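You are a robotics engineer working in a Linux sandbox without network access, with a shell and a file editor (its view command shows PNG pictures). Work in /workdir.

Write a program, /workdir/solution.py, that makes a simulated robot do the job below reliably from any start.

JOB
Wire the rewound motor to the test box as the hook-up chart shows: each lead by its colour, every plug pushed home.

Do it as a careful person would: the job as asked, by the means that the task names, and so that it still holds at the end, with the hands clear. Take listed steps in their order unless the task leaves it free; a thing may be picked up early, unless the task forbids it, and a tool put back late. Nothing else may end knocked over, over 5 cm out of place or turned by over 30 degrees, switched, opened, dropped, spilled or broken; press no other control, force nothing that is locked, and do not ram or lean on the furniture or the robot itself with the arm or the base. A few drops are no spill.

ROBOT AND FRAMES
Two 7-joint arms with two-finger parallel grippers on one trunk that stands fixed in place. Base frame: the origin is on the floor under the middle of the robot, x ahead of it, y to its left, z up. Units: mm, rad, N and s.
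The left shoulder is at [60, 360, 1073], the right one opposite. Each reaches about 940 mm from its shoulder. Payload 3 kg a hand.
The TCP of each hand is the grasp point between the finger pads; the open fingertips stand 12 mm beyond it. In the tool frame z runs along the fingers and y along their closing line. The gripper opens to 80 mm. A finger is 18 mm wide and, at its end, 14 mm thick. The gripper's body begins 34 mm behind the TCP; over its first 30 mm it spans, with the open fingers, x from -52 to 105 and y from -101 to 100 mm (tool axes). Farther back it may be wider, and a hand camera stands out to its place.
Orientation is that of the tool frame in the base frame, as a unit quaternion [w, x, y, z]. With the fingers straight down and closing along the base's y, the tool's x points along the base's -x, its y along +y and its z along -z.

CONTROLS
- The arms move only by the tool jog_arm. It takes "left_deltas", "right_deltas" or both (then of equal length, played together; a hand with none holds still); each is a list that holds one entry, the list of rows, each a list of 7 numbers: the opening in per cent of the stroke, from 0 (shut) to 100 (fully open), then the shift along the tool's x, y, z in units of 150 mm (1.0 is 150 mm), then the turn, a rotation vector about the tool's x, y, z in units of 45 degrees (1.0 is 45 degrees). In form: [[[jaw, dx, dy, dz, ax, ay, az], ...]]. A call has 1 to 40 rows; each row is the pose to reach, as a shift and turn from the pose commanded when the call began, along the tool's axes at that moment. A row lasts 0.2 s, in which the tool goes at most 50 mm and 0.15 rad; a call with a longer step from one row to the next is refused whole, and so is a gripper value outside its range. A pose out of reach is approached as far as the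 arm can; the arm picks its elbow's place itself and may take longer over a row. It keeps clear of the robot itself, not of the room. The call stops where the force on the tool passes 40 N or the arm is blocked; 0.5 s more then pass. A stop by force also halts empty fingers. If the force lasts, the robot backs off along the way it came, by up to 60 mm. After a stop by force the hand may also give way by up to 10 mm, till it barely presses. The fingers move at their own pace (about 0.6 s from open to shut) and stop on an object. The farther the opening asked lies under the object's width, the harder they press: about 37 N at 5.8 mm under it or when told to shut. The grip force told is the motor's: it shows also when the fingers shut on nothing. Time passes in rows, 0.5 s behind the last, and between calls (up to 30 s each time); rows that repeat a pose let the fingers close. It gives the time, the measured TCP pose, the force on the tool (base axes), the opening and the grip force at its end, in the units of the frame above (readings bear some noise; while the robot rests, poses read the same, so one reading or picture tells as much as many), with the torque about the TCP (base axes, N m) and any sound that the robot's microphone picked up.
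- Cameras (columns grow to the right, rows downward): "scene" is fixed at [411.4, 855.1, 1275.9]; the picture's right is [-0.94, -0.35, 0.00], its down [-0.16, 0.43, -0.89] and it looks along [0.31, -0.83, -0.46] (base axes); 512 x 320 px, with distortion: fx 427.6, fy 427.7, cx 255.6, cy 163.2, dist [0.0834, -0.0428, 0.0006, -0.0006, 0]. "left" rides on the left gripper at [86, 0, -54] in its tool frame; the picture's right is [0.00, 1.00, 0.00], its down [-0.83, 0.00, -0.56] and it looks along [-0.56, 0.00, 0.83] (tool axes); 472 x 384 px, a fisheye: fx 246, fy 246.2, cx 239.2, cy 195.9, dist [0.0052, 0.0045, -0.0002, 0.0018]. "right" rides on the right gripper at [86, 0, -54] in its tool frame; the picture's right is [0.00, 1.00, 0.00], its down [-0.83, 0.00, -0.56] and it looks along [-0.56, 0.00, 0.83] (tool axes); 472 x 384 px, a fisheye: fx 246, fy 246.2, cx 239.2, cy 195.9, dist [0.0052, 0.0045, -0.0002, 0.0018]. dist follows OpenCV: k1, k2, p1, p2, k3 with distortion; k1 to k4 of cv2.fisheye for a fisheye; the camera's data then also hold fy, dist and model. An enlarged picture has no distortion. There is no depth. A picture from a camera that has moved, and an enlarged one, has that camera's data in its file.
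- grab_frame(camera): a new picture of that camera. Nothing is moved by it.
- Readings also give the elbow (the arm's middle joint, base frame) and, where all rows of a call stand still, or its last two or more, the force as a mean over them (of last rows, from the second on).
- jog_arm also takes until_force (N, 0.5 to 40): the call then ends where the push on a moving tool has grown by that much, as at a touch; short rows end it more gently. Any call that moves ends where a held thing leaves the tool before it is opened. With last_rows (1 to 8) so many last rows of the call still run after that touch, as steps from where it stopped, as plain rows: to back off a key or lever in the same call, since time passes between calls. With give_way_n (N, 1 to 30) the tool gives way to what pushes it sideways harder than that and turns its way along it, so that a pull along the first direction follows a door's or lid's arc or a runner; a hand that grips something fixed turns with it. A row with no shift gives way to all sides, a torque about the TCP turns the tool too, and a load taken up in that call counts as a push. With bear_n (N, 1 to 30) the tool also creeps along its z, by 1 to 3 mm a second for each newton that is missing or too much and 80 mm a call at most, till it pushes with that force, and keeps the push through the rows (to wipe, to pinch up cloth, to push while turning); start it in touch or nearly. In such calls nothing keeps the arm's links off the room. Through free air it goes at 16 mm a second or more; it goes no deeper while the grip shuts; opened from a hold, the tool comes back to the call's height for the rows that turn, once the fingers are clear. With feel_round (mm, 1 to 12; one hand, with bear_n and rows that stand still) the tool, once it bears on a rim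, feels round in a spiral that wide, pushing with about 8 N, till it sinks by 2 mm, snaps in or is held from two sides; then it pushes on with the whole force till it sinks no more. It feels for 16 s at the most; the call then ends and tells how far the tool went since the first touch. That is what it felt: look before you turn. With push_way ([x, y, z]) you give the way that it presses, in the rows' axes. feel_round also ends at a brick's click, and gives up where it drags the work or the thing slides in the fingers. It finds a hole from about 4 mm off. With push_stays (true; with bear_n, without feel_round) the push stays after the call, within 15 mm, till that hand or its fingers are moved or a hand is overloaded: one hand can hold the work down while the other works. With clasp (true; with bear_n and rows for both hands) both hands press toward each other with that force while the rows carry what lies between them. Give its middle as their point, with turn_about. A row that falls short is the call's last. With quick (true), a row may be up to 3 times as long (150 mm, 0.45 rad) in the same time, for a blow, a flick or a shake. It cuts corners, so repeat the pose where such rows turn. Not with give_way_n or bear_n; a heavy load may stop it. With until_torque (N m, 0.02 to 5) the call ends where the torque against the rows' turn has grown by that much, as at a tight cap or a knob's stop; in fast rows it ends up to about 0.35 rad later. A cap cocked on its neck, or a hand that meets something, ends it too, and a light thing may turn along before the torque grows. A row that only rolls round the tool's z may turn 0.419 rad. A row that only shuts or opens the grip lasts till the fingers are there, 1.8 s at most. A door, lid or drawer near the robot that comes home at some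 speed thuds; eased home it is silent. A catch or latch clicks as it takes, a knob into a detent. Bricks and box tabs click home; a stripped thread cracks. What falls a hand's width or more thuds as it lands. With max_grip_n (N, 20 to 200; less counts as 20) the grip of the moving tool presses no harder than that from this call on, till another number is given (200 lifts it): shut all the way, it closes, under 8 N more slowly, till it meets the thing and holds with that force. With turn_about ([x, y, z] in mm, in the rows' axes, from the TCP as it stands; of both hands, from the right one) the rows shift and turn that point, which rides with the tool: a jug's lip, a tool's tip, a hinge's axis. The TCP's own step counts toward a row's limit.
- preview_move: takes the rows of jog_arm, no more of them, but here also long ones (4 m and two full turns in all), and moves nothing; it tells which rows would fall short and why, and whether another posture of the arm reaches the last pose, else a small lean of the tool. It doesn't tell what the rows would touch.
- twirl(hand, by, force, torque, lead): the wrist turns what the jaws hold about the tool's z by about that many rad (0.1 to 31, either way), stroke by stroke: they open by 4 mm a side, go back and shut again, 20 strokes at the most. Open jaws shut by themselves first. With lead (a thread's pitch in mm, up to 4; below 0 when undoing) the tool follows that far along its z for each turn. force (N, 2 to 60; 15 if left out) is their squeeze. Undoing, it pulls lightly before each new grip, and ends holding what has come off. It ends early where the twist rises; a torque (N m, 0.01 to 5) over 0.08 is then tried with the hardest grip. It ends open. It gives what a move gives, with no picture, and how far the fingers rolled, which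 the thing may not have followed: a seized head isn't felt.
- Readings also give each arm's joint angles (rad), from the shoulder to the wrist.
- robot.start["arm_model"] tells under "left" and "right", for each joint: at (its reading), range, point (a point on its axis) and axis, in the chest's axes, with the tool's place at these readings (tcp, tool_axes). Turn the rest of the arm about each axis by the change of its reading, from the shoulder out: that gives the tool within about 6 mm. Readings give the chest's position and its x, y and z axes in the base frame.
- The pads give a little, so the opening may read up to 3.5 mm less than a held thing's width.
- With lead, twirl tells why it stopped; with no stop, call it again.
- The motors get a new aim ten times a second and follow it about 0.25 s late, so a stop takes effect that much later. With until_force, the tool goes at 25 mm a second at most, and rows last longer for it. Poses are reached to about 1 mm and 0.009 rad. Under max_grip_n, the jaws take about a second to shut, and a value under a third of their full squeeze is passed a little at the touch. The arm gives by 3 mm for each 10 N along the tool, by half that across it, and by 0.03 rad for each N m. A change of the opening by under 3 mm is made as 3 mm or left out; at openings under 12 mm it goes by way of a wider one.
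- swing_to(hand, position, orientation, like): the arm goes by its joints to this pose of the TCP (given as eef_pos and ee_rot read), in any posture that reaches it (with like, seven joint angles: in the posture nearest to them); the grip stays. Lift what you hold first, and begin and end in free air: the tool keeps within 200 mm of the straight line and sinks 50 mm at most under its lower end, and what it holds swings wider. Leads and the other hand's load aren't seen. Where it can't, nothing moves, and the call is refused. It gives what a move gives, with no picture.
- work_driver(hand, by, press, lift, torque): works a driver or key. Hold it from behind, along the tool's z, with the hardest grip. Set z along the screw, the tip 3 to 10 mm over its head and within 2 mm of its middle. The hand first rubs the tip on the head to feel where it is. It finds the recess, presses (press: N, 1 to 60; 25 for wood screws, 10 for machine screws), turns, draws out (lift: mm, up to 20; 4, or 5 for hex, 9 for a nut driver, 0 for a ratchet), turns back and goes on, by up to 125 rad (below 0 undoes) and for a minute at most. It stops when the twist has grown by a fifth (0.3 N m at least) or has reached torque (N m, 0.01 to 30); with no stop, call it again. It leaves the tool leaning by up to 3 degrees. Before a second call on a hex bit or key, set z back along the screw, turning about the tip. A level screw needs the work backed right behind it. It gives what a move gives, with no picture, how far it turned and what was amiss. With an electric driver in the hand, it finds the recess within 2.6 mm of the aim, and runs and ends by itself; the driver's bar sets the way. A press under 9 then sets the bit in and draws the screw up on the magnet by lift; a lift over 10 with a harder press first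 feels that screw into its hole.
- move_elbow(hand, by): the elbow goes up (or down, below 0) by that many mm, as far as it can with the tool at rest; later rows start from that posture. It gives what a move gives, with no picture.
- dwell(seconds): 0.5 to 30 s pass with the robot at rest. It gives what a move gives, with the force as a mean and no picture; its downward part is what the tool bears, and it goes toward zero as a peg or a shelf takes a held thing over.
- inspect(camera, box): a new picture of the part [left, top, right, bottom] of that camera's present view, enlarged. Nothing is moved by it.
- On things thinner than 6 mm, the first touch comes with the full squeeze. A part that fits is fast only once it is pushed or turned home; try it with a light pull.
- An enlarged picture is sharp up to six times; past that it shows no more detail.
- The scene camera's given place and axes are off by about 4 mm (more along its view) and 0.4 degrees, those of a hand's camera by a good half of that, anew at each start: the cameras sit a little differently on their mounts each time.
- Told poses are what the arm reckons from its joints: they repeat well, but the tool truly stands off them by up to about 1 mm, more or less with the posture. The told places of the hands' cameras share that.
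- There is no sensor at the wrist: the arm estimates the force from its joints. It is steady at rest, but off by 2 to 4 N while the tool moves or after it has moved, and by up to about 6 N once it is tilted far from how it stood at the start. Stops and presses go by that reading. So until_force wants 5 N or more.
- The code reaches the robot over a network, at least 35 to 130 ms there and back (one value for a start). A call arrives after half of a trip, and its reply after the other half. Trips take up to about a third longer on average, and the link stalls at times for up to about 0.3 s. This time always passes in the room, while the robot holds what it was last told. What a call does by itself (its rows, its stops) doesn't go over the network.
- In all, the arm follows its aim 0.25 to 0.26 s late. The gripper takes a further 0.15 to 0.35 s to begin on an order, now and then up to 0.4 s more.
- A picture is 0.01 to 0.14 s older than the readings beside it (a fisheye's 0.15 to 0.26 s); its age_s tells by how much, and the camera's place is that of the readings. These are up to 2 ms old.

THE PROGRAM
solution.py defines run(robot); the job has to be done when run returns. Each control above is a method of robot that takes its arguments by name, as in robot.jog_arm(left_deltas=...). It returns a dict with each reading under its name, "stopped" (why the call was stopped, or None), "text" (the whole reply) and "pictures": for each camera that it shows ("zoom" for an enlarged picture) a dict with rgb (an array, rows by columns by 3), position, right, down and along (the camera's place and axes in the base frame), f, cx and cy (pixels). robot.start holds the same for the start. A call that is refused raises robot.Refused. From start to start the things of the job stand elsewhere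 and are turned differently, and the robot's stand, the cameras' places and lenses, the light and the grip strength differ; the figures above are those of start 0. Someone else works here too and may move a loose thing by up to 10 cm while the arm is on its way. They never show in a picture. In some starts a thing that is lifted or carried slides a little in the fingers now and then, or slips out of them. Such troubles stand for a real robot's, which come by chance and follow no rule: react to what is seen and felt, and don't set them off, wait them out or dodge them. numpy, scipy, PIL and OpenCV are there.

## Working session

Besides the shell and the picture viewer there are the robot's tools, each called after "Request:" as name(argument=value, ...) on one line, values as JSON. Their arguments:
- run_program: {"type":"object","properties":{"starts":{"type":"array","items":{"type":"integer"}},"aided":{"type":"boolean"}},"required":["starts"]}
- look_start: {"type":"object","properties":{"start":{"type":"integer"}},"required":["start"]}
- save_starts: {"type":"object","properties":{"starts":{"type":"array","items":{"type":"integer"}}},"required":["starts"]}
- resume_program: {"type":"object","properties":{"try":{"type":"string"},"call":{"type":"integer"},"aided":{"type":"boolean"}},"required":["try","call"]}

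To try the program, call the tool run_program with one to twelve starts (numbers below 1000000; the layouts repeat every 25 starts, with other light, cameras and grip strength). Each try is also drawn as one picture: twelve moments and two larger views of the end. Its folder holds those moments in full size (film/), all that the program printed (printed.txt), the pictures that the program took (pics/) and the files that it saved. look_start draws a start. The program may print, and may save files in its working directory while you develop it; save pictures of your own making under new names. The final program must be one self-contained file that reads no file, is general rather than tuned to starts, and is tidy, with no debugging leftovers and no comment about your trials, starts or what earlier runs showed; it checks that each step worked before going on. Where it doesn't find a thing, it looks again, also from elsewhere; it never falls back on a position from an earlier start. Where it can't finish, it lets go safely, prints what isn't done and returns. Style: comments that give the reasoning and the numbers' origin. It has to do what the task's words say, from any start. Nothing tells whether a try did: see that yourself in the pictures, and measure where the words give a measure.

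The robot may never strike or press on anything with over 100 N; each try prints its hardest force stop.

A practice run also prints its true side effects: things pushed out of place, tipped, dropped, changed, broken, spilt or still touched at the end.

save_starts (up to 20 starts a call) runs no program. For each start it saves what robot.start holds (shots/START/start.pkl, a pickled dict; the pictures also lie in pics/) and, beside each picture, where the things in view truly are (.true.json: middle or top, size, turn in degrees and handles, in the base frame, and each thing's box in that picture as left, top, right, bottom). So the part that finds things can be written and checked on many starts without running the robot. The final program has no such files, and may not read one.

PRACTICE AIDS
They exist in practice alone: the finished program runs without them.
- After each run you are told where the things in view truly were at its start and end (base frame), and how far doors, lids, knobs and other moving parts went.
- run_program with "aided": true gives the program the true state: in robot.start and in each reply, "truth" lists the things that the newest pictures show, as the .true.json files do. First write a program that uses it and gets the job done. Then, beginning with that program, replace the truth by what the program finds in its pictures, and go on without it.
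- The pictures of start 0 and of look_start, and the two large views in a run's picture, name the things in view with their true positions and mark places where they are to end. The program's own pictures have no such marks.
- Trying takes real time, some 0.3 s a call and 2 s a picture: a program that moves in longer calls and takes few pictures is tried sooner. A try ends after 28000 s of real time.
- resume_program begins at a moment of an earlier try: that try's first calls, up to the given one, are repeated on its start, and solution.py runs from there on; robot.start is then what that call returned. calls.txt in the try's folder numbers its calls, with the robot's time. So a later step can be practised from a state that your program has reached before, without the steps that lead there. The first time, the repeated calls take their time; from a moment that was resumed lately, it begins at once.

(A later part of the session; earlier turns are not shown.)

```bash
cd /workdir/dev; ls; wc -l src/*.py; cat src/a_geo.py src/b_arm.py
```

```text
base.py
build.py
cam.py
dv.py
e1.py
e2.py
e3.py
e4.py
e5.py
e6.py
e7.py
e8.py
f_job_old.py
kin.py
lg.sh
lg2.sh
lib.py
m1.png
m2.png
m3.png
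mont.py
sh.py
show.py
spy.py
src
src_v1
src_v2
src_v3
t1.py
t10.py
t11.py
t12.py
t13.py
t14.py
t2.py
t3.py
t4.py
t5.py
t6.py
t7.py
t8.py
t9.py
  202 src/a_geo.py
  222 src/b_arm.py
  139 src/c_bench.py
  141 src/d_plugs.py
   85 src/e_fine.py
   58 src/f_grips.py
  219 src/g_insert.py
  390 src/h_job.py
   12 src/z_run.py
 1468 total
import cv2
import numpy as np
from scipy import ndimage
from scipy.spatial.transform import Rotation
import pickle, time  #DBG
np.set_printoptions(precision=2, suppress=True, linewidth=200)  #DBG

X, Y, Z = np.eye(3)


# ---------------------------------------------------------------- geometry

def norm(v):
    return np.linalg.norm(v, axis=-1)


def unit(v):
    v = np.asarray(v, float)
    return v / (norm(v)[..., None] + 1e-12)


def level(v):
    """The horizontal part of a vector."""
    return np.asarray(v, float) * (1, 1, 0)


def heading(degrees):
    a = np.radians(degrees)
    return np.stack([np.cos(a), np.sin(a), np.zeros_like(a)], -1)


def turn(axis, degrees):
    return Rotation.from_rotvec(unit(axis) * np.radians(degrees)).as_matrix()


def rotvec(R):
    return Rotation.from_matrix(R).as_rotvec()


def frame(z, x):
    """The tool frame whose fingers point along z, with the camera on the side of x."""
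    z = unit(z)
    x = unit(x - z * (x @ z))
    return np.column_stack([x, np.cross(z, x), z])


def ramp(value, zero, one):
    return np.clip((value - zero) / (one - zero), 0, 1)


# ---------------------------------------------------------------- the hand's shape (tool frame)

CAMERA = np.array([86.0, 0, -54])
CAMERA_AXES = np.array([[0, 1, 0], [-0.83, 0, -0.56], [-0.56, 0, 0.83]])     # right, down, along
FINGERTIP = 12.5


def block(x, y, z):
    """Points on the surface of a box, 11 mm apart at most, so that no plug slips between them."""
    lines = [np.linspace(a, b, int(np.ceil(abs(b - a) / 11)) + 1) for a, b in (x, y, z)]
    points = np.stack(np.meshgrid(*lines, indexing="ij"), -1)
    shell = np.ones(points.shape[:3], bool)
    shell[1:-1, 1:-1, 1:-1] = False
    return points[shell]


FINGER = block((-9, 9), (0, 14), (-34, FINGERTIP))
FINGER[:, 1] *= 1 + 0.8 * ramp(FINGER[:, 2], 0, -25)        # 14 mm thick at its end, 25 at its root
RIGID_PARTS = [block((-21, 21), (-101, 101), (-56, -34)),                       # palm
               block((-30, 30), (-101, 101), (-105, -67)),                      # body
               block((-42, 42), (-42, 42), (-160, -116)),                       # wrist
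               block((-52, -28), (-18, 18), (-80, -44)),                        # the camera's counterweight
               block((30, 75), (-5, 5), (-88, -78)),                            # its bracket
               CAMERA + block((-14, 14), (-10, 12), (-23, 0)) @ CAMERA_AXES]    # the camera


def hand_parts(opening):
    """The two fingers, then the rest of the hand."""
    finger = FINGER + (0, opening / 2, 0)
    return [finger, finger * (1, -1, 1), *RIGID_PARTS]


# ---------------------------------------------------------------- pictures

# In the plane of log red/green and log blue/green, where grey lies at the origin:
WOOD = (0.25, -0.29)
# Direction in degrees, and the strength of a pixel that is half lead and half background.
HUES = {"red": (-6, 0.45), "yellow": (-83, 0.58), "green": (-143, 0.28), "blue": (129, 0.24)}


class View:
    """A picture of a hand camera (fisheye) or an enlarged part of it (pinhole)."""

    def __init__(self, pic, p, R, width):
        self.p, self.R, self.width = p, R, width        # how its hand stood
        self.pic = pic  #DBG
        self.rgb = np.ascontiguousarray(pic["rgb"])
        self.eye = np.array(pic["position"], float)
        # The axes are told with few digits; the nearest true rotation is better than they are.
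        u, _, vt = np.linalg.svd(np.array([pic["right"], pic["down"], pic["along"]], float))
        self.axes = u @ vt
        self.focal = np.array([pic["f"], pic.get("fy", pic["f"])])
        self.centre = np.array([pic["cx"], pic["cy"]])
        self.fisheye = pic["dist"] if pic.get("model") == "fisheye" else None
        self.tones, self.maps, self.bench = None, {}, None

    def project(self, points):
        c = (np.asarray(points, float) - self.eye) @ self.axes.T
        if self.fisheye is None:
            scale = 1 / np.maximum(c[..., 2], 1e-3)
        else:
            r = norm(c[..., :2]) + 1e-9
            t = np.arctan2(r, c[..., 2])
            scale = t * np.polyval([*self.fisheye[::-1], 1], t * t) / r
        return c[..., :2] * scale[..., None] * self.focal + self.centre

    def ray(self, pixel):
        a = (np.asarray(pixel, float) - self.centre) / self.focal
        if self.fisheye is None:
            return unit(np.concatenate([a, np.ones_like(a[..., :1])], -1)) @ self.axes
        t = r = norm(a)[..., None] + 1e-9
        for _ in range(5):
            t = r / np.polyval([*self.fisheye[::-1], 1], t * t)
        return np.concatenate([np.sin(t) * a / r, np.cos(t)], -1) @ self.axes

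    def on_plane(self, pixel, z):
        d = self.ray(pixel)
        return self.eye + d * (z - self.eye[2]) / np.minimum(d[..., 2:], -1e-3)

    def sample(self, image, points):
        """Values of an image of this view at points in space; 0 outside it."""
        return sample(image, self.project(points))

    def colours(self):
        """Log brightness and chroma (log red/green, log blue/green), freed of exposure and colour cast."""
        if self.tones is None:
            c = np.log(cv2.GaussianBlur(self.rgb.astype(np.float32), (0, 0), 0.7) + 8)
            light, chroma = c.mean(-1), c[..., [0, 2]] - c[..., [1]]
            # The bench's wood fills most of a picture that looks down, and serves as the reference.
            some, wood = chroma[::4, ::4].reshape(-1, 2), np.array(WOOD)
            for reach in (0.25, 0.15, 0.1):
                near = some[norm(some - wood) < reach]
                wood = np.median(near, 0) if len(near) else wood
            # Brightness is taken against the wood close by, since the arm casts shadows.
            weight = (norm(chroma - wood) < 0.1).astype(np.float32) + 1e-4
            around = cv2.blur(light * weight, (91, 91)) / cv2.blur(weight, (91, 91))
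            self.tones = np.dstack([light - around, chroma - wood + WOOD]).astype(np.float32)
        return self.tones

    def likeness(self, colour):
        """For each pixel, from 0 to 1, how well it fits a lead of this colour (or the wood)."""
        if colour not in self.maps:
            light, a, b = np.moveaxis(self.colours(), -1, 0)
            if colour in HUES:
                (cos, sin, _), half = heading(HUES[colour][0]), HUES[colour][1]
                fit = ramp(a * cos + b * sin - np.abs(b * cos - a * sin), half - 0.12, half + 0.12)
            elif colour == "wood":
                fit = ramp(np.hypot(a - WOOD[0], b - WOOD[1]), 0.25, 0.15)
            else:
                shade = ramp(light, 0.15, -0.1) if colour == "black" else ramp(light, 0.12, 0.36)
                # Along the edge of a blue thing, blue and brown mix to grey.
                fit = ramp(np.hypot(a, b), 0.29, 0.17) * shade * (1 - cv2.dilate(self.likeness("blue"), np.ones((7, 7))))
                fit = fit * self.outside(self.bench.solids, 7)       # the boxes and the motor are grey too
            own = [self.p + part @ self.R.T for part in hand_parts(self.width)[:3]]
            self.maps[colour] = (fit * self.outside(own, 9)).astype(np.float32)
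        return self.maps[colour]

    def softened(self, colour, distance):
        """The likeness blurred by about 1 mm at that distance, so that a fit has one top and no plateau."""
        key = colour, max(round(0.9 * self.focal[0] / distance), 1)
        if key not in self.maps:
            # Close up, the gloss on a plug is a stripe of another colour, up to 4 mm wide; it is filled in.
            whole = cv2.morphologyEx(self.likeness(colour), cv2.MORPH_CLOSE, np.ones((5 * key[1] - 4,) * 2))
            self.maps[key] = cv2.GaussianBlur(whole, (0, 0), key[1] - 0.3)
        return self.maps[key]

    def outside(self, solids, margin):
        """1 outside the outlines of convex solids, each given as points."""
        mask = np.ones(self.rgb.shape[:2], np.uint8)
        for points in solids:
            points = points[unit(points - self.eye) @ self.axes[2] > 0.2]
            if len(points) > 2:
                cv2.fillConvexPoly(mask, cv2.convexHull(self.project(points).astype(np.int32)), 0)
        return cv2.erode(mask, np.ones((margin, margin)))


def sample(image, pixels):
    flat = pixels.reshape(-1, 2).astype(np.float32)
    # cv2.remap takes maps of under 32768 columns, so the list is folded.
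    folded = np.resize(flat, (len(flat) // 4096 + 1, min(len(flat), 4096), 2))
    out = cv2.remap(image, folded, None, cv2.INTER_LINEAR)
    return out.reshape(-1, *image.shape[2:])[:len(flat)].reshape(pixels.shape[:-1] + image.shape[2:])


def grid(x0, x1, y0, y1, z, step):
    """Points of a horizontal plane, indexed [x, y]."""
    gx, gy = np.meshgrid(np.arange(x0, x1, step), np.arange(y0, y1, step), indexing="ij")
    return np.stack([gx, gy, np.full(gx.shape, float(z))], -1)


def log(*a):  #DBG
    print(*[round(x, 2) if isinstance(x, (float, np.floating)) else x for x in a], flush=True)  #DBG


# ---------------------------------------------------------------- the arms

LOOP_HEIGHT = 170.0     # above the table: the cable of a lead that is plugged in stands no higher


class Trouble(Exception):
    """A step did not work; the job looks afresh and goes on from what it sees."""


class Kinematics:
    """Forward and inverse kinematics of one arm, from the model that the robot gives."""

    def __init__(self, start, side):
        model, chest = start["arm_model"][side], np.array(start["chest position"])
        self.zero, self.limits = np.array(model["at"]), np.array(model["range"])
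        self.points, self.axes = np.array(model["point"]) + chest, unit(model["axis"])
        self.tcp, self.R = np.array(model["tcp"]) + chest, np.array(model["tool_axes"]).T
        self.shoulder = self.points[1]
        self.cross = [np.cross(np.eye(3), a) for a in self.axes]

    def forward(self, q):
        """TCP, tool frame, and each joint's point and axis, for a list of postures."""
        R, t = np.tile(np.eye(3), (len(q), 1, 1)), np.zeros((len(q), 3))
        points, axes = [], []
        for i, K in enumerate(self.cross):
            points.append(R @ self.points[i] + t)
            axes.append(R @ self.axes[i])
            a = (q[:, i] - self.zero[i])[:, None, None]
            R = R @ (np.eye(3) + np.sin(a) * K + (1 - np.cos(a)) * (K @ K))
            t = points[-1] - R @ self.points[i]
        return R @ self.tcp + t, R @ self.R, np.stack(points, 1), np.stack(axes, 1)

    def inverse(self, p, R, seeds, rounds=50):
        """Damped least squares from each seed; gives the postures and which of them get there."""
        q = np.array(seeds, float)
        for _ in range(rounds):
            at, Rt, points, axes = self.forward(q)
            miss = np.hstack([(p - at) / 300, rotvec(R @ Rt.transpose(0, 2, 1))])
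            Jt = np.concatenate([np.cross(axes, at[:, None] - points) / 300, axes], 2)
            step = (Jt @ np.linalg.solve(Jt.transpose(0, 2, 1) @ Jt + 2e-3 * np.eye(6), miss[..., None]))[..., 0]
            step *= np.minimum(1, 0.4 / (np.abs(step).max(1, keepdims=True) + 1e-9))
            q = np.clip(q + step, self.limits[:, 0] + 0.06, self.limits[:, 1] - 0.06)
        return q, norm(miss) < 1e-3


class Hand:
    """One arm with its gripper and camera."""

    def __init__(self, robot, side):
        self.robot, self.side = robot, side
        self.sign = 1 if side == "left" else -1
        self.kin = Kinematics(robot.start, side)
        self.heard = ""
        self.read(robot.start)
        self.last_grip = self.q         # a posture that is known to work, for the way back
        # Rows count from the commanded pose. The measured one scatters round it by 0.5 mm,
        # too much for a pin's hole, so the commanded pose is kept here.
        self.aim, self.aim_R, self.jaw = self.p, self.R, min(self.width, 80.0)
        self.bench = None

    def read(self, reply):
        w, x, y, z = reply[self.side + "_ee_rot"]
        self.p, self.R = np.array(reply[self.side + "_eef_pos"]), Rotation.from_quat([x, y, z, w]).as_matrix()
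        self.q = np.array(reply[self.side + "_joint angles"])
        self.force = np.array(reply[self.side + "_force"])
        self.width = reply[self.side + "_grip_width"]
        self.stopped = reply["stopped"]
        self.listen(reply)
        self.time = reply["time_s"]  #DBG
        if self.stopped:  #DBG
            log("   stopped", self.side, self.p, self.stopped, self.force)  #DBG

    def listen(self, reply):
        """A plug snaps as it goes home and pops as it comes out."""
        self.heard += "".join(line for line in reply["text"].splitlines() if line.startswith("heard"))
        for line in reply["text"].split("\n"):  #DBG
            if line.startswith("heard"): log("   ", line)  #DBG

    def rows(self, poses, jaw=None, pressing=False, **options):
        """One jog_arm call through poses (TCP, frame) given in the base frame."""
        if jaw is not None:
            self.jaw = jaw
        rows = [[self.jaw / 0.8, *(self.aim_R.T @ (p - self.aim) / 150), *(rotvec(self.aim_R.T @ R) / (np.pi / 4))]
                for p, R in poses]
        self.read(self.robot.jog_arm(**{self.side + "_deltas": [np.array(rows).tolist()]}, **options))
        self.aim, self.aim_R = poses[-1]
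        astray = norm(self.p - self.aim) > 1.5 or norm(rotvec(self.R.T @ self.aim_R)) > 0.015
        if self.stopped or (astray and not pressing):
            self.aim, self.aim_R = self.p, self.R

    def line(self, p=None, R=None, step=30.0, hold=0, **options):
        """A straight move in rows of `step` mm and 0.12 rad at most; tells if it ran to its end."""
        p = self.aim if p is None else np.asarray(p, float)
        R = self.aim_R if R is None else R
        p0, R0, w = self.aim, self.aim_R, rotvec(self.aim_R.T @ R)
        n = int(max(1, np.ceil(norm(p - p0) / step), np.ceil(norm(w) / 0.12)))
        poses = [(p0 + (p - p0) * s, R0 @ Rotation.from_rotvec(w * s).as_matrix()) for s in np.arange(1, n + 1) / n]
        poses += poses[-1:] * hold
        for i in range(0, len(poses), 40):
            self.rows(poses[i:i + 40], **options)
            if self.stopped:
                return False
        return True

    def grip(self, jaw):
        """Opens or shuts the fingers to `jaw` mm; the call lasts till they are there."""
        self.line(jaw=jaw, hold=2, pressing=True)
        self.last_grip = self.q

    def swing(self, p, R, q):
        """A move by the joints, to the posture nearest to q; tells if the robot found a way."""
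        x, y, z, w = Rotation.from_matrix(R).as_quat().tolist()
        try:
            self.read(self.robot.swing_to(hand=self.side, position=p.tolist(), orientation=[w, x, y, z], like=q.tolist()))
        except self.robot.Refused as refusal:  #DBG
            log("   swing refused", refusal, p, q, self.q)  #DBG
            return False  #DBG
        except self.robot.Refused:
            return False
        self.aim, self.aim_R = self.p, self.R
        if self.stopped:
            raise Trouble(f"the {self.side} arm was stopped on its way")
        return True

    def posture(self, p, R, spare=10, roll=np.inf):
        """Easy joint angles for a pose, with `spare` mm of reach left and the last joint under `roll`; or None."""
        out = p - self.kin.shoulder
        if norm(out) > 945:
            return None
        # Both arms count their first joint inward. The elbow may swing aside, the wrist may be flipped.
        inward = -self.sign * np.arctan2(out[1], out[0])
        seeds = [(inward + swivel, 0.7, -swivel, 1.5, flip, 0.8, last) for last in (-3, -1.4, 0, 1.6)
                 for flip, swivel in ((0, 0), (0.7, 0.8), (-0.7, -0.8), (-1.1, 0.3), (-2.1, 0.4), (2.1, -0.4))]
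        q, ok = self.kin.inverse(p + spare * unit(out), R, [self.q, self.last_grip, *seeds])
        q, ok = self.kin.inverse(p, R, q[ok], 12) if ok.any() else (q, ok)
        if not ok.any():
            return None
        q = q[ok]
        joints = self.kin.forward(q)[2]
        links = np.stack([joints[:, 3], (joints[:, 3] + joints[:, 5]) / 2, joints[:, 5], joints[:, 6]], 1)
        free = (self.bench.clearance(links).min(1) > 55) & (links[..., 2].min(1) > self.bench.table + 55) & (q[:, 6] < roll)
        cost = 0.25 * norm(q - self.q) + self.strain(q)
        return q[free][cost[free].argmin()] if free.any() else None

    def strain(self, q):
        """How awkward postures are: the elbow swung aside, the wrist twisted, a joint near its stop."""
        room = np.minimum(q - self.kin.limits[:, 0], self.kin.limits[:, 1] - q).min(-1)
        return np.abs(q[..., 2]) + 0.8 * np.abs(q[..., 4]) + 2 * ramp(room, 0.25, 0)

    def rise(self, height):
        """Lifts the TCP to a height; gently while a cable may lie over the hand, or a held lead may catch on one."""
        for escape in (-X, self.sign * Y, -X):
            gentle = min(height, self.bench.table + (LOOP_HEIGHT if self.jaw else 380)) - self.aim[2]
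            if gentle < 3 or self.line(self.aim + gentle * Z, step=5, until_force=12):
                if height < self.aim[2] + 3 or self.line(level(self.aim) + height * Z):
                    return
            if "left the tool" in self.stopped:
                raise Trouble("the plug has slipped out of the fingers")
            self.line(self.aim + 40 * escape - 8 * Z, step=5, until_force=12)
        raise Trouble(f"the {self.side} hand is caught")

    def travel(self, p, R, over, roll=np.inf):
        """Goes up till the hand is `over` mm above the table, across, and down to the pose."""
        def lifted(point, R):
            drop = (np.vstack(hand_parts(self.jaw)) @ R[2]).min()
            return level(point) + Z * max(point[2], self.bench.table + over - drop)

        self.rise(lifted(self.aim, self.aim_R)[2])
        for end in np.linspace(lifted(p, R), p, 4):
            goal = self.posture(end, R, 0, roll)
            if goal is not None:
                break
        else:
            raise Trouble("no posture reaches the place")
        # Left to itself the arm runs into its joints' stops in a large turn, and one long swing
        # strays too far. So the joints' way is cut into pieces, each put back on the straight line;
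        # nearer to the robot where the fingers point at it, or the wrist would meet the chart.
        start, first = self.p, self.q
        n = int(np.ceil(np.abs(goal - first).max() / 0.9))
        for s in np.arange(1, n) / n:
            q = first[None] + s * (goal - first)
            between = self.kin.forward(q)[1][0]
            at = lifted(start + s * (end - start), between) + 200 * min(between[0, 2], 0) * X
            q = self.kin.inverse(at, between, q)[0]
            at, between = self.kin.forward(q)[:2]
            self.swing(at[0], between[0], q[0])
        if not self.swing(end, R, goal) and np.abs(goal - self.q).max() < 1.2:
            self.line(end, R)
        there = norm(self.p - end) < 8 and norm(rotvec(self.R.T @ R)) < 0.15
        if there and norm(end - p) > 1:
            self.line(p, R)
        if not there or self.stopped or norm(self.p - p) > 8:
            raise Trouble(f"the {self.side} hand did not get there")

    def look(self, box=None):
        """A picture from the hand's camera, or an enlarged one of the part `box` of it."""
        if box is None:
            reply = self.robot.grab_frame(camera=self.side)
        else:
            reply = self.robot.inspect(camera=self.side, box=[int(v) for v in box])
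        self.listen(reply)
        view = View(reply["pictures"][self.side if box is None else "zoom"], self.p, self.R, self.width)
        view.bench = self.bench
        Hand.count = getattr(Hand, "count", 0) + 1  #DBG
        log("   picture", Hand.count, self.side, "t", self.time)  #DBG
        pickle.dump(dict(pic=view.pic, p=self.p, R=self.R, width=self.width, side=self.side, bench=self.bench and (self.bench.origin, self.bench.R, self.bench.plugged)), open(f"v{Hand.count:03d}.pkl", "wb"))  #DBG
        return view

    def zoom(self, points, margin):
        """An enlarged picture of points in the room."""
        return self.look(box_round((np.reshape(points, (-1, 3)) - self.p) @ self.R, margin))


def box_round(points, margin):
    """The smallest square of a hand's picture that holds the points (tool frame), plus `margin` pixels."""
    c = (points - CAMERA) @ CAMERA_AXES.T
    uv = unit(c[:, :2]) * np.arctan2(norm(c[:, :2]), c[:, 2])[:, None] * 246 + (239, 196)
    half = np.clip(np.ptp(uv, axis=0).max() / 2 + margin, 39, 150)      # sharp up to six times
    middle = np.clip((uv.max(0) + uv.min(0)) / 2, half, np.array([472, 384]) - half)
    return *(middle - half), *(middle + half)
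```

```bash
cd /workdir/dev; cat src/c_bench.py src/d_plugs.py
```

```text
# ---------------------------------------------------------------- the bench

PITCH, ROW_GAP = 40.0, 115.0        # between sockets, and between the two rows of six
SOCKET_RADIUS = 7.0                 # the dark collar round each hole
BOX_HEIGHT = 40.0
TEST, MOTOR = 0, 1                  # the near row and the far row
# Sockets in the bench's own axes, [row, column]; columns count from the robot's left.
SOCKETS = np.array([[[ROW_GAP * row, PITCH * (2.5 - column), 0] for column in range(6)] for row in (TEST, MOTOR)])


def brightness(rgb):
    """Log brightness: its differences do not depend on the exposure."""
    return np.log(rgb.astype(np.float32).mean(-1) + 8)


def find_sockets(view, z):
    """Finds the grid of twelve dark discs near height z. Gives its origin, its yaw and how well it fits."""
    plane = grid(450, 950, -400, 300, z, 1.0)
    image = view.sample(brightness(view.rgb), plane)
    r = norm(np.mgrid[-12:13, -12:13].T)
    disc = np.clip(r - SOCKET_RADIUS + 0.5, 0, 1).astype(np.float32)
    match = np.pad(cv2.matchTemplate(image, disc, cv2.TM_CCOEFF_NORMED), 12)
    slack = cv2.dilate(match, np.ones((3, 3)))
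    best = (-1,)
    for yaw in range(-12, 13, 2):
        for scale in np.arange(0.86, 1.15, 0.02):       # the grid looks larger if it is higher than z
            offsets = np.rint(scale * SOCKETS.reshape(-1, 3) @ turn(Z, yaw).T)[:, :2].astype(int)
            total = sum(np.roll(slack, -o, (0, 1)) for o in offsets) / 12
            if total.max() > best[0]:
                best = total.max(), offsets + np.unravel_index(total.argmax(), total.shape)
    seen, fits = [], []
    for i, j in np.clip(best[1], 4, np.array(match.shape) - 5):
        patch = match[i - 4:i + 5, j - 4:j + 5]
        peak = np.maximum(patch - 0.8 * patch.max(), 1e-6)
        seen.append(plane[i, j] + [*(np.array(ndimage.center_of_mass(peak)) - 4), 0])
        fits.append(patch.max())
    # As complex numbers, seen = origin + factor * model; the factor holds both yaw and scale.
    model, seen = (np.reshape(a, (-1, 3)) @ (1, 1j, 0) for a in (SOCKETS, seen))
    factor, origin = np.linalg.lstsq(np.column_stack([model, np.ones(12)]), seen, rcond=None)[0]
    log("grid", best[0], min(fits), abs(factor), np.abs(origin + factor * model - seen).max())  #DBG
    origin = view.eye + (np.array([origin.real, origin.imag, z]) - view.eye) / abs(factor)
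    return origin, np.degrees(np.angle(factor)), min(fits)


def emptiness(view, socket):
    """Near 1 if a socket's collar is seen whole, 0.5 at most if a plug hides its far side."""
    away = np.degrees(np.arctan2(*(socket - view.eye)[1::-1]))
    arcs = heading(away + np.add.outer([0, 180], np.linspace(-40, 40, 9)))
    centres = socket + grid(-7, 7.1, -7, 7.1, 0, 1.0).reshape(-1, 1, 1, 3)
    light = brightness(view.rgb.max(-1, keepdims=True))         # so that no coloured plug passes for dark
    outer, inner = (view.sample(light, centres + (SOCKET_RADIUS + way) * arcs) for way in (1.7, -1.7))
    return np.clip((outer - inner) / 0.8, -1, 1).mean(2).min(1).max()


def box_distance(points, low, high):
    d = np.maximum(np.subtract(low, points), np.subtract(points, high))
    return norm(np.maximum(d, 0)) + np.minimum(d.max(-1), 0)


class Bench:
    """Where the fixed things are, and which sockets hold a plug."""

    # Corners in the bench's axes (origin: the middle of the test row, on the box's top).
    BOXES = [((ROW_GAP * row - 38, -128, -40), (ROW_GAP * row + 30, 128, 0)) for row in (TEST, MOTOR)]
    TABS = [((ROW_GAP * row - 21, -152, -40), (ROW_GAP * row + 13, 152, -33)) for row in (TEST, MOTOR)]
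    # The motor is bolted down behind its terminal box, its thin wires run in between.
    MOTOR_PARTS = [((210, -260, -40), (310, -140, -20)), ((208, -240, -40), (312, -155, 80)),
                   ((250, -300, -40), (270, -155, 35)), ((140, -170, -40), (270, -10, 0))]

    def __init__(self, origin, yaw):
        self.origin, self.R = origin, turn(Z, yaw)
        self.table = origin[2] - BOX_HEIGHT
        self.plugged, self.leads = np.zeros((2, 6), bool), {}
        self.map = grid(*(origin[0] + np.array([-260, 460])), *(origin[1] + np.array([-700, 700])), self.table, 4.0)
        self.chart = np.full(self.map.shape[:2], 999, np.float32)       # distance to the chart's foot
        self.solids = [origin + block(*zip(low, high)) @ self.R.T for low, high in self.BOXES + self.TABS + self.MOTOR_PARTS[:3]]

    def socket(self, row, column):
        return self.origin + self.R @ SOCKETS[row, column]

    def local(self, points):
        return (points - self.origin) @ self.R

    def cell(self, image, points):
        """Values of an image laid out like self.map, under points."""
        ij = np.clip((points[..., :2] - self.map[0, 0, :2]) / 4.0, 0, np.array(image.shape) - 1)
        return sample(image, ij[..., ::-1])

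    def floor(self, points):
        """Height of the table or the box under points."""
        flat = level(self.local(points)) - 10 * Z
        on_box = np.min([box_distance(flat, *box) for box in self.BOXES], 0) < 0
        return self.table + BOX_HEIGHT * on_box

    def to_seated(self, points, skip=None):
        """Distance from points to the nearest plug that sits in a socket; it stands 40 mm high."""
        b, d = self.local(points), 999.0
        for row, column in np.argwhere(self.plugged):
            if (row, column) != skip:
                off = b - SOCKETS[row, column]
                d = np.minimum(d, np.hypot(norm(off[..., :2]), np.maximum(off[..., 2] - 40, 0)) - 6)
        return d

    def clearance(self, points, skip=None):
        """Distance from points to the nearest fixed thing above the table, or to a seated plug."""
        d = np.min([box_distance(self.local(points), *box) for box in self.BOXES + self.TABS + self.MOTOR_PARTS], 0)
        # The chart leans back by more than one in five.
        chart = self.cell(self.chart, points - 0.2 * (points[..., 2:] - self.table) * X)
        return np.minimum(np.minimum(d, chart), self.to_seated(points, skip))

    def note_leads(self, views):
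        """Brings the map of where each lead lies up to date, as far as the pictures reach."""
        points = self.map + 4 * Z
        shown = np.min([view.sample(np.ones(view.rgb.shape[:2], np.float32), points) for view in views], 0) > 0.99
        for colour in (*HUES, "black", "white"):
            there = np.min([view.sample(cv2.dilate(view.likeness(colour), np.ones((3, 3))), points) for view in views], 0) > 0.6
            self.leads[colour] = np.where(shown, there, self.leads.get(colour, False))

    def free_room(self, points, colour):
        """Distance from points on the table to the leads of other colours."""
        taken = np.any([there for other, there in self.leads.items() if other != colour], 0)
        return self.cell(4 * ndimage.distance_transform_edt(~taken).astype(np.float32), points)

    def find_chart(self, views):
        """Marks the large white thing behind the boxes, and all that lies behind it, as taken."""
        taken = np.zeros(self.chart.shape, np.uint8)
        for view in views:
            white = (self.local(self.map)[..., 0] > ROW_GAP + 30) & (view.sample(view.likeness("white"), self.map) > 0.5)
            # Closing fills the print in, opening takes the white lead out.
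            white = ndimage.binary_opening(ndimage.binary_closing(white, np.ones((3, 3))), np.ones((6, 6)))
            labels, count = ndimage.label(white)
            for label in range(1, count + 1):
                if (labels == label).sum() > 300:
                    taken[labels == label] = 1
        if taken.any():
            cv2.fillConvexPoly(taken, cv2.convexHull(cv2.findNonZero(taken)), 1)
            self.chart = 4 * ndimage.distance_transform_edt(np.maximum.accumulate(taken, 0) == 0).astype(np.float32) - 6


# ---------------------------------------------------------------- finding loose plugs

# A plug, measured from the tip of its pin: pin to 16 mm (4 thick), body to 46 mm (12 thick),
# tail to 56 mm (7 to 5.5 thick). A 4 mm cable, 300 mm long, follows.
PIN, BODY_END, TAIL_END = 16.0, 46.0, 56.0
BODY_MIDDLE, BODY_RADIUS = 31.0, 6.0


def probes(*groups):
    """Rows of (along, across, weight); the weight of a group is shared among its points."""
    return np.array([(s, w, weight / len(along) / len(across))
                     for weight, along, across in groups for s in along for w in across])


# The lead's colour is looked for where the weight is positive, and must be absent elsewhere.
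PLUG_PROBES = probes((0.7, (18, 22, 26, 31, 36, 40, 44), (-4.3, 0, 4.3)), (0.15, (48, 51, 54), (-1.5, 1.5)),
                     (0.15, (59, 63, 67), (0,)), (-0.5, (18, 24, 31, 38, 44), (-8, 8)), (-0.2, (49, 53), (-5.3, 5.3)),
                     (-0.25, (7, 10, 13), (-4.3, 4.3)), (-0.15, (-4, -8, -12), (0,)))
CABLE_PROBES = probes((1.0, np.linspace(19, 43, 7), (-0.7, 0.7)), (-1.0, (19, 25, 31, 37, 43), (-6, 6)))


class Plug:
    """A loose plug; or, with the cable's probes, a stretch of cable to be taken like one."""

    def __init__(self, colour, middle, axis, score=1.0, probes=PLUG_PROBES):
        self.colour, self.middle, self.axis = colour, middle, axis      # axis: toward the tip
        self.score, self.probes = score, probes

    def at(self, s):
        """The point of the axis s mm behind the tip."""
        return self.middle + self.axis * (BODY_MIDDLE - s)

    def __repr__(self):  #DBG
        return f"<{self.colour} {self.middle.round(1)} yaw {np.degrees(np.arctan2(self.axis[1], self.axis[0])):.0f} dip {np.degrees(np.arcsin(-self.axis[2])):.0f} s {self.score:.2f}>"  #DBG


def plug_score(view, colour, middles, axes, probes=PLUG_PROBES):
    """How well plugs at these poses fit a picture; 1 at best."""
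    across = unit(np.cross(axes, middles - view.eye))
    s, w, weight = probes.T
    points = middles[:, None] + axes[:, None] * (BODY_MIDDLE - s)[:, None] + across[:, None] * w[:, None]
    return view.sample(view.softened(colour, norm(middles[0] - view.eye)), points) @ weight


def climb(score, start, spread, rounds=14, count=120):
    """Seeks the highest score near `start`, by random tries whose scatter shrinks round the best."""
    rng = np.random.default_rng(0)
    best, spread = np.array(start, float), np.array(spread, float)
    cover = np.diag(spread ** 2)
    for _ in range(rounds):
        tries = rng.multivariate_normal(best, cover, count, method="cholesky")
        tries[0] = best
        top = tries[np.argsort(-score(tries))[:count // 8]]
        cover = 0.4 * cover + 0.6 * (top - best).T @ (top - best) / len(top)
        best = top[:len(top) // 2].mean(0)
    return best, float(score(best[None])[0])


def pointing(yaw, dip):
    return heading(yaw) * np.cos(np.radians(dip))[..., None] - Z * np.sin(np.radians(dip))[..., None]


def fit_plug(bench, views, colour, middle, axis, spread=3.0):
    """The pose of a loose plug near a guess, from pictures taken at different places."""
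    def score(t):
        middles, axes = t[:, :3], pointing(t[:, 3], t[:, 4])
        fit = np.mean([plug_score(view, colour, middles, axes) for view in views], 0)
        # It can't sink into what it lies on, and it most likely lies flat on it.
        lift = middles[:, 2] - bench.floor(middles) - BODY_RADIUS
        sunk = np.maximum(15 * np.abs(axes[:, 2]) - lift - 3, 0)
        return fit - 0.02 * sunk - 0.04 * np.tanh(np.abs(lift) / 8) - 0.04 * np.tanh(np.abs(t[:, 4]) / 15)

    guess = (*middle, np.degrees(np.arctan2(axis[1], axis[0])), np.degrees(np.arcsin(-axis[2])))
    t, best = climb(score, guess, (spread, spread, spread, 6, 6))
    rest = bench.floor(t[:3]) + BODY_RADIUS
    if abs(t[2] - rest) < 6 and abs(t[4]) < 12:         # within the pictures' doubt of lying flat
        way = t[:3] - np.mean([view.eye for view in views], 0)
        t = np.array([*(t[:3] + way * (rest - t[2]) / way[2]), t[3], 0])
    return Plug(colour, t[:3], pointing(t[3], t[4]), best)


def find_plugs(bench, views, colour):
    """All loose plugs of a colour that both pictures show, the clearest first."""
    up, yaw, dip, shift = (a.ravel() for a in np.meshgrid(
        np.arange(0, 70, 8.0), np.arange(0, 360, 12.0), (0.0, 25.0, 50.0), (-6.0, 0.0, 6.0)))
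    axes, guesses = pointing(yaw, dip), []
    for view in views:
        # Plug bodies are the spots where the colour fills a disc too wide for a cable.
        plane = grid(*(bench.origin[0] + np.array([-220, 400])), view.eye[1] - 380, view.eye[1] + 380, bench.table + 6, 2.0)
        seen = view.sample(view.likeness(colour), plane)
        spot = cv2.GaussianBlur(seen, (0, 0), 2) - cv2.GaussianBlur(seen, (0, 0), 7)
        peaks = np.argwhere((spot == cv2.dilate(spot, np.ones((7, 7)))) & (spot > 0.25))
        for i, j in sorted(peaks.tolist(), key=lambda ij: -spot[ij[0], ij[1]])[:30]:
            # The spot gives a ray; the height on it and the plug's direction are tried out.
            way = view.eye - plane[i, j]
            middles = plane[i, j] + way * (up / way[2])[:, None] + axes * shift[:, None]
            fit = np.mean([plug_score(v, colour, middles, axes) for v in views], 0) - 0.001 * dip
            fit -= (bench.to_seated(middles) < 14) | (bench.clearance(middles) < -3)
            for k in {fit.argmax(), (fit - dip - up).argmax()}:         # the best of all, and the best on the table
                guesses.append((fit[k], middles[k], axes[k]))
    tried, plugs = [], []
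    for fit, middle, axis in sorted(guesses, key=lambda g: -g[0]):
        if fit > 0.3 and len(tried) < 8 and all(norm(middle - p.middle) + 20 * norm(axis - p.axis) > 11 for p in tried):
            tried.append(fit_plug(bench, views, colour, middle, axis))
    for plug in sorted(tried, key=lambda p: -p.score):
        # The seated plugs and the motor's own wires have these colours too.
        loose = bench.to_seated(plug.middle) > 10 and bench.clearance(plug.middle) > -3
        if plug.score > 0.66 and loose and all(norm(plug.middle - p.middle) > 13 for p in plugs):
            plugs.append(plug)
    return plugs


def find_cable(bench, views, colour):
    """Straight stretches of a colour's cable that lie flat on the table or on a box, the clearest first."""
    points = grid(*(bench.origin[0] + np.array([-150, 330])), views[0].eye[1] - 330, views[0].eye[1] + 330, 0, 2.0).reshape(-1, 3)
    points[:, 2] = bench.floor(points) + 2
    points = points[np.min([view.sample(view.likeness(colour), points) for view in views], 0) > 0.5]
    points = points[bench.clearance(points) > 1]
    stretches = []
    if len(points):
        middles, axes = np.repeat(points, 18, 0), np.tile(heading(np.arange(0, 180, 10.0)), (len(points), 1))
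        fit = np.min([plug_score(view, colour, middles, axes, CABLE_PROBES) for view in views], 0)
        for k in np.argsort(-fit)[:np.sum(fit > 0.4)]:
            if len(stretches) < 12 and all(norm(middles[k] - other.middle) > 30 for other in stretches):
                stretches.append(Plug(colour, middles[k], axes[k], fit[k], CABLE_PROBES))
    return stretches


def refit_plug(view, plug):
    """The plug's place and heading anew from one close picture; its height and dip are kept."""
    yaw, dip = np.degrees(np.arctan2(plug.axis[1], plug.axis[0])), np.degrees(np.arcsin(-plug.axis[2]))

    def score(t):
        fit = plug_score(view, plug.colour, plug.middle + level(t), pointing(yaw + t[:, 2], np.full(len(t), dip)), plug.probes)
        return fit - 0.003 * norm(level(t))     # a cable fits as well anywhere along it

    tries = np.stack(np.meshgrid(np.arange(-15, 16, 3.0), np.arange(-15, 16, 3.0), np.arange(-20, 21, 10.0)), -1).reshape(-1, 3)
    t, best = climb(score, tries[score(tries).argmax()], (2, 2, 5))
    return Plug(plug.colour, plug.middle + level(t), pointing(yaw + t[2], dip), best, plug.probes)
```

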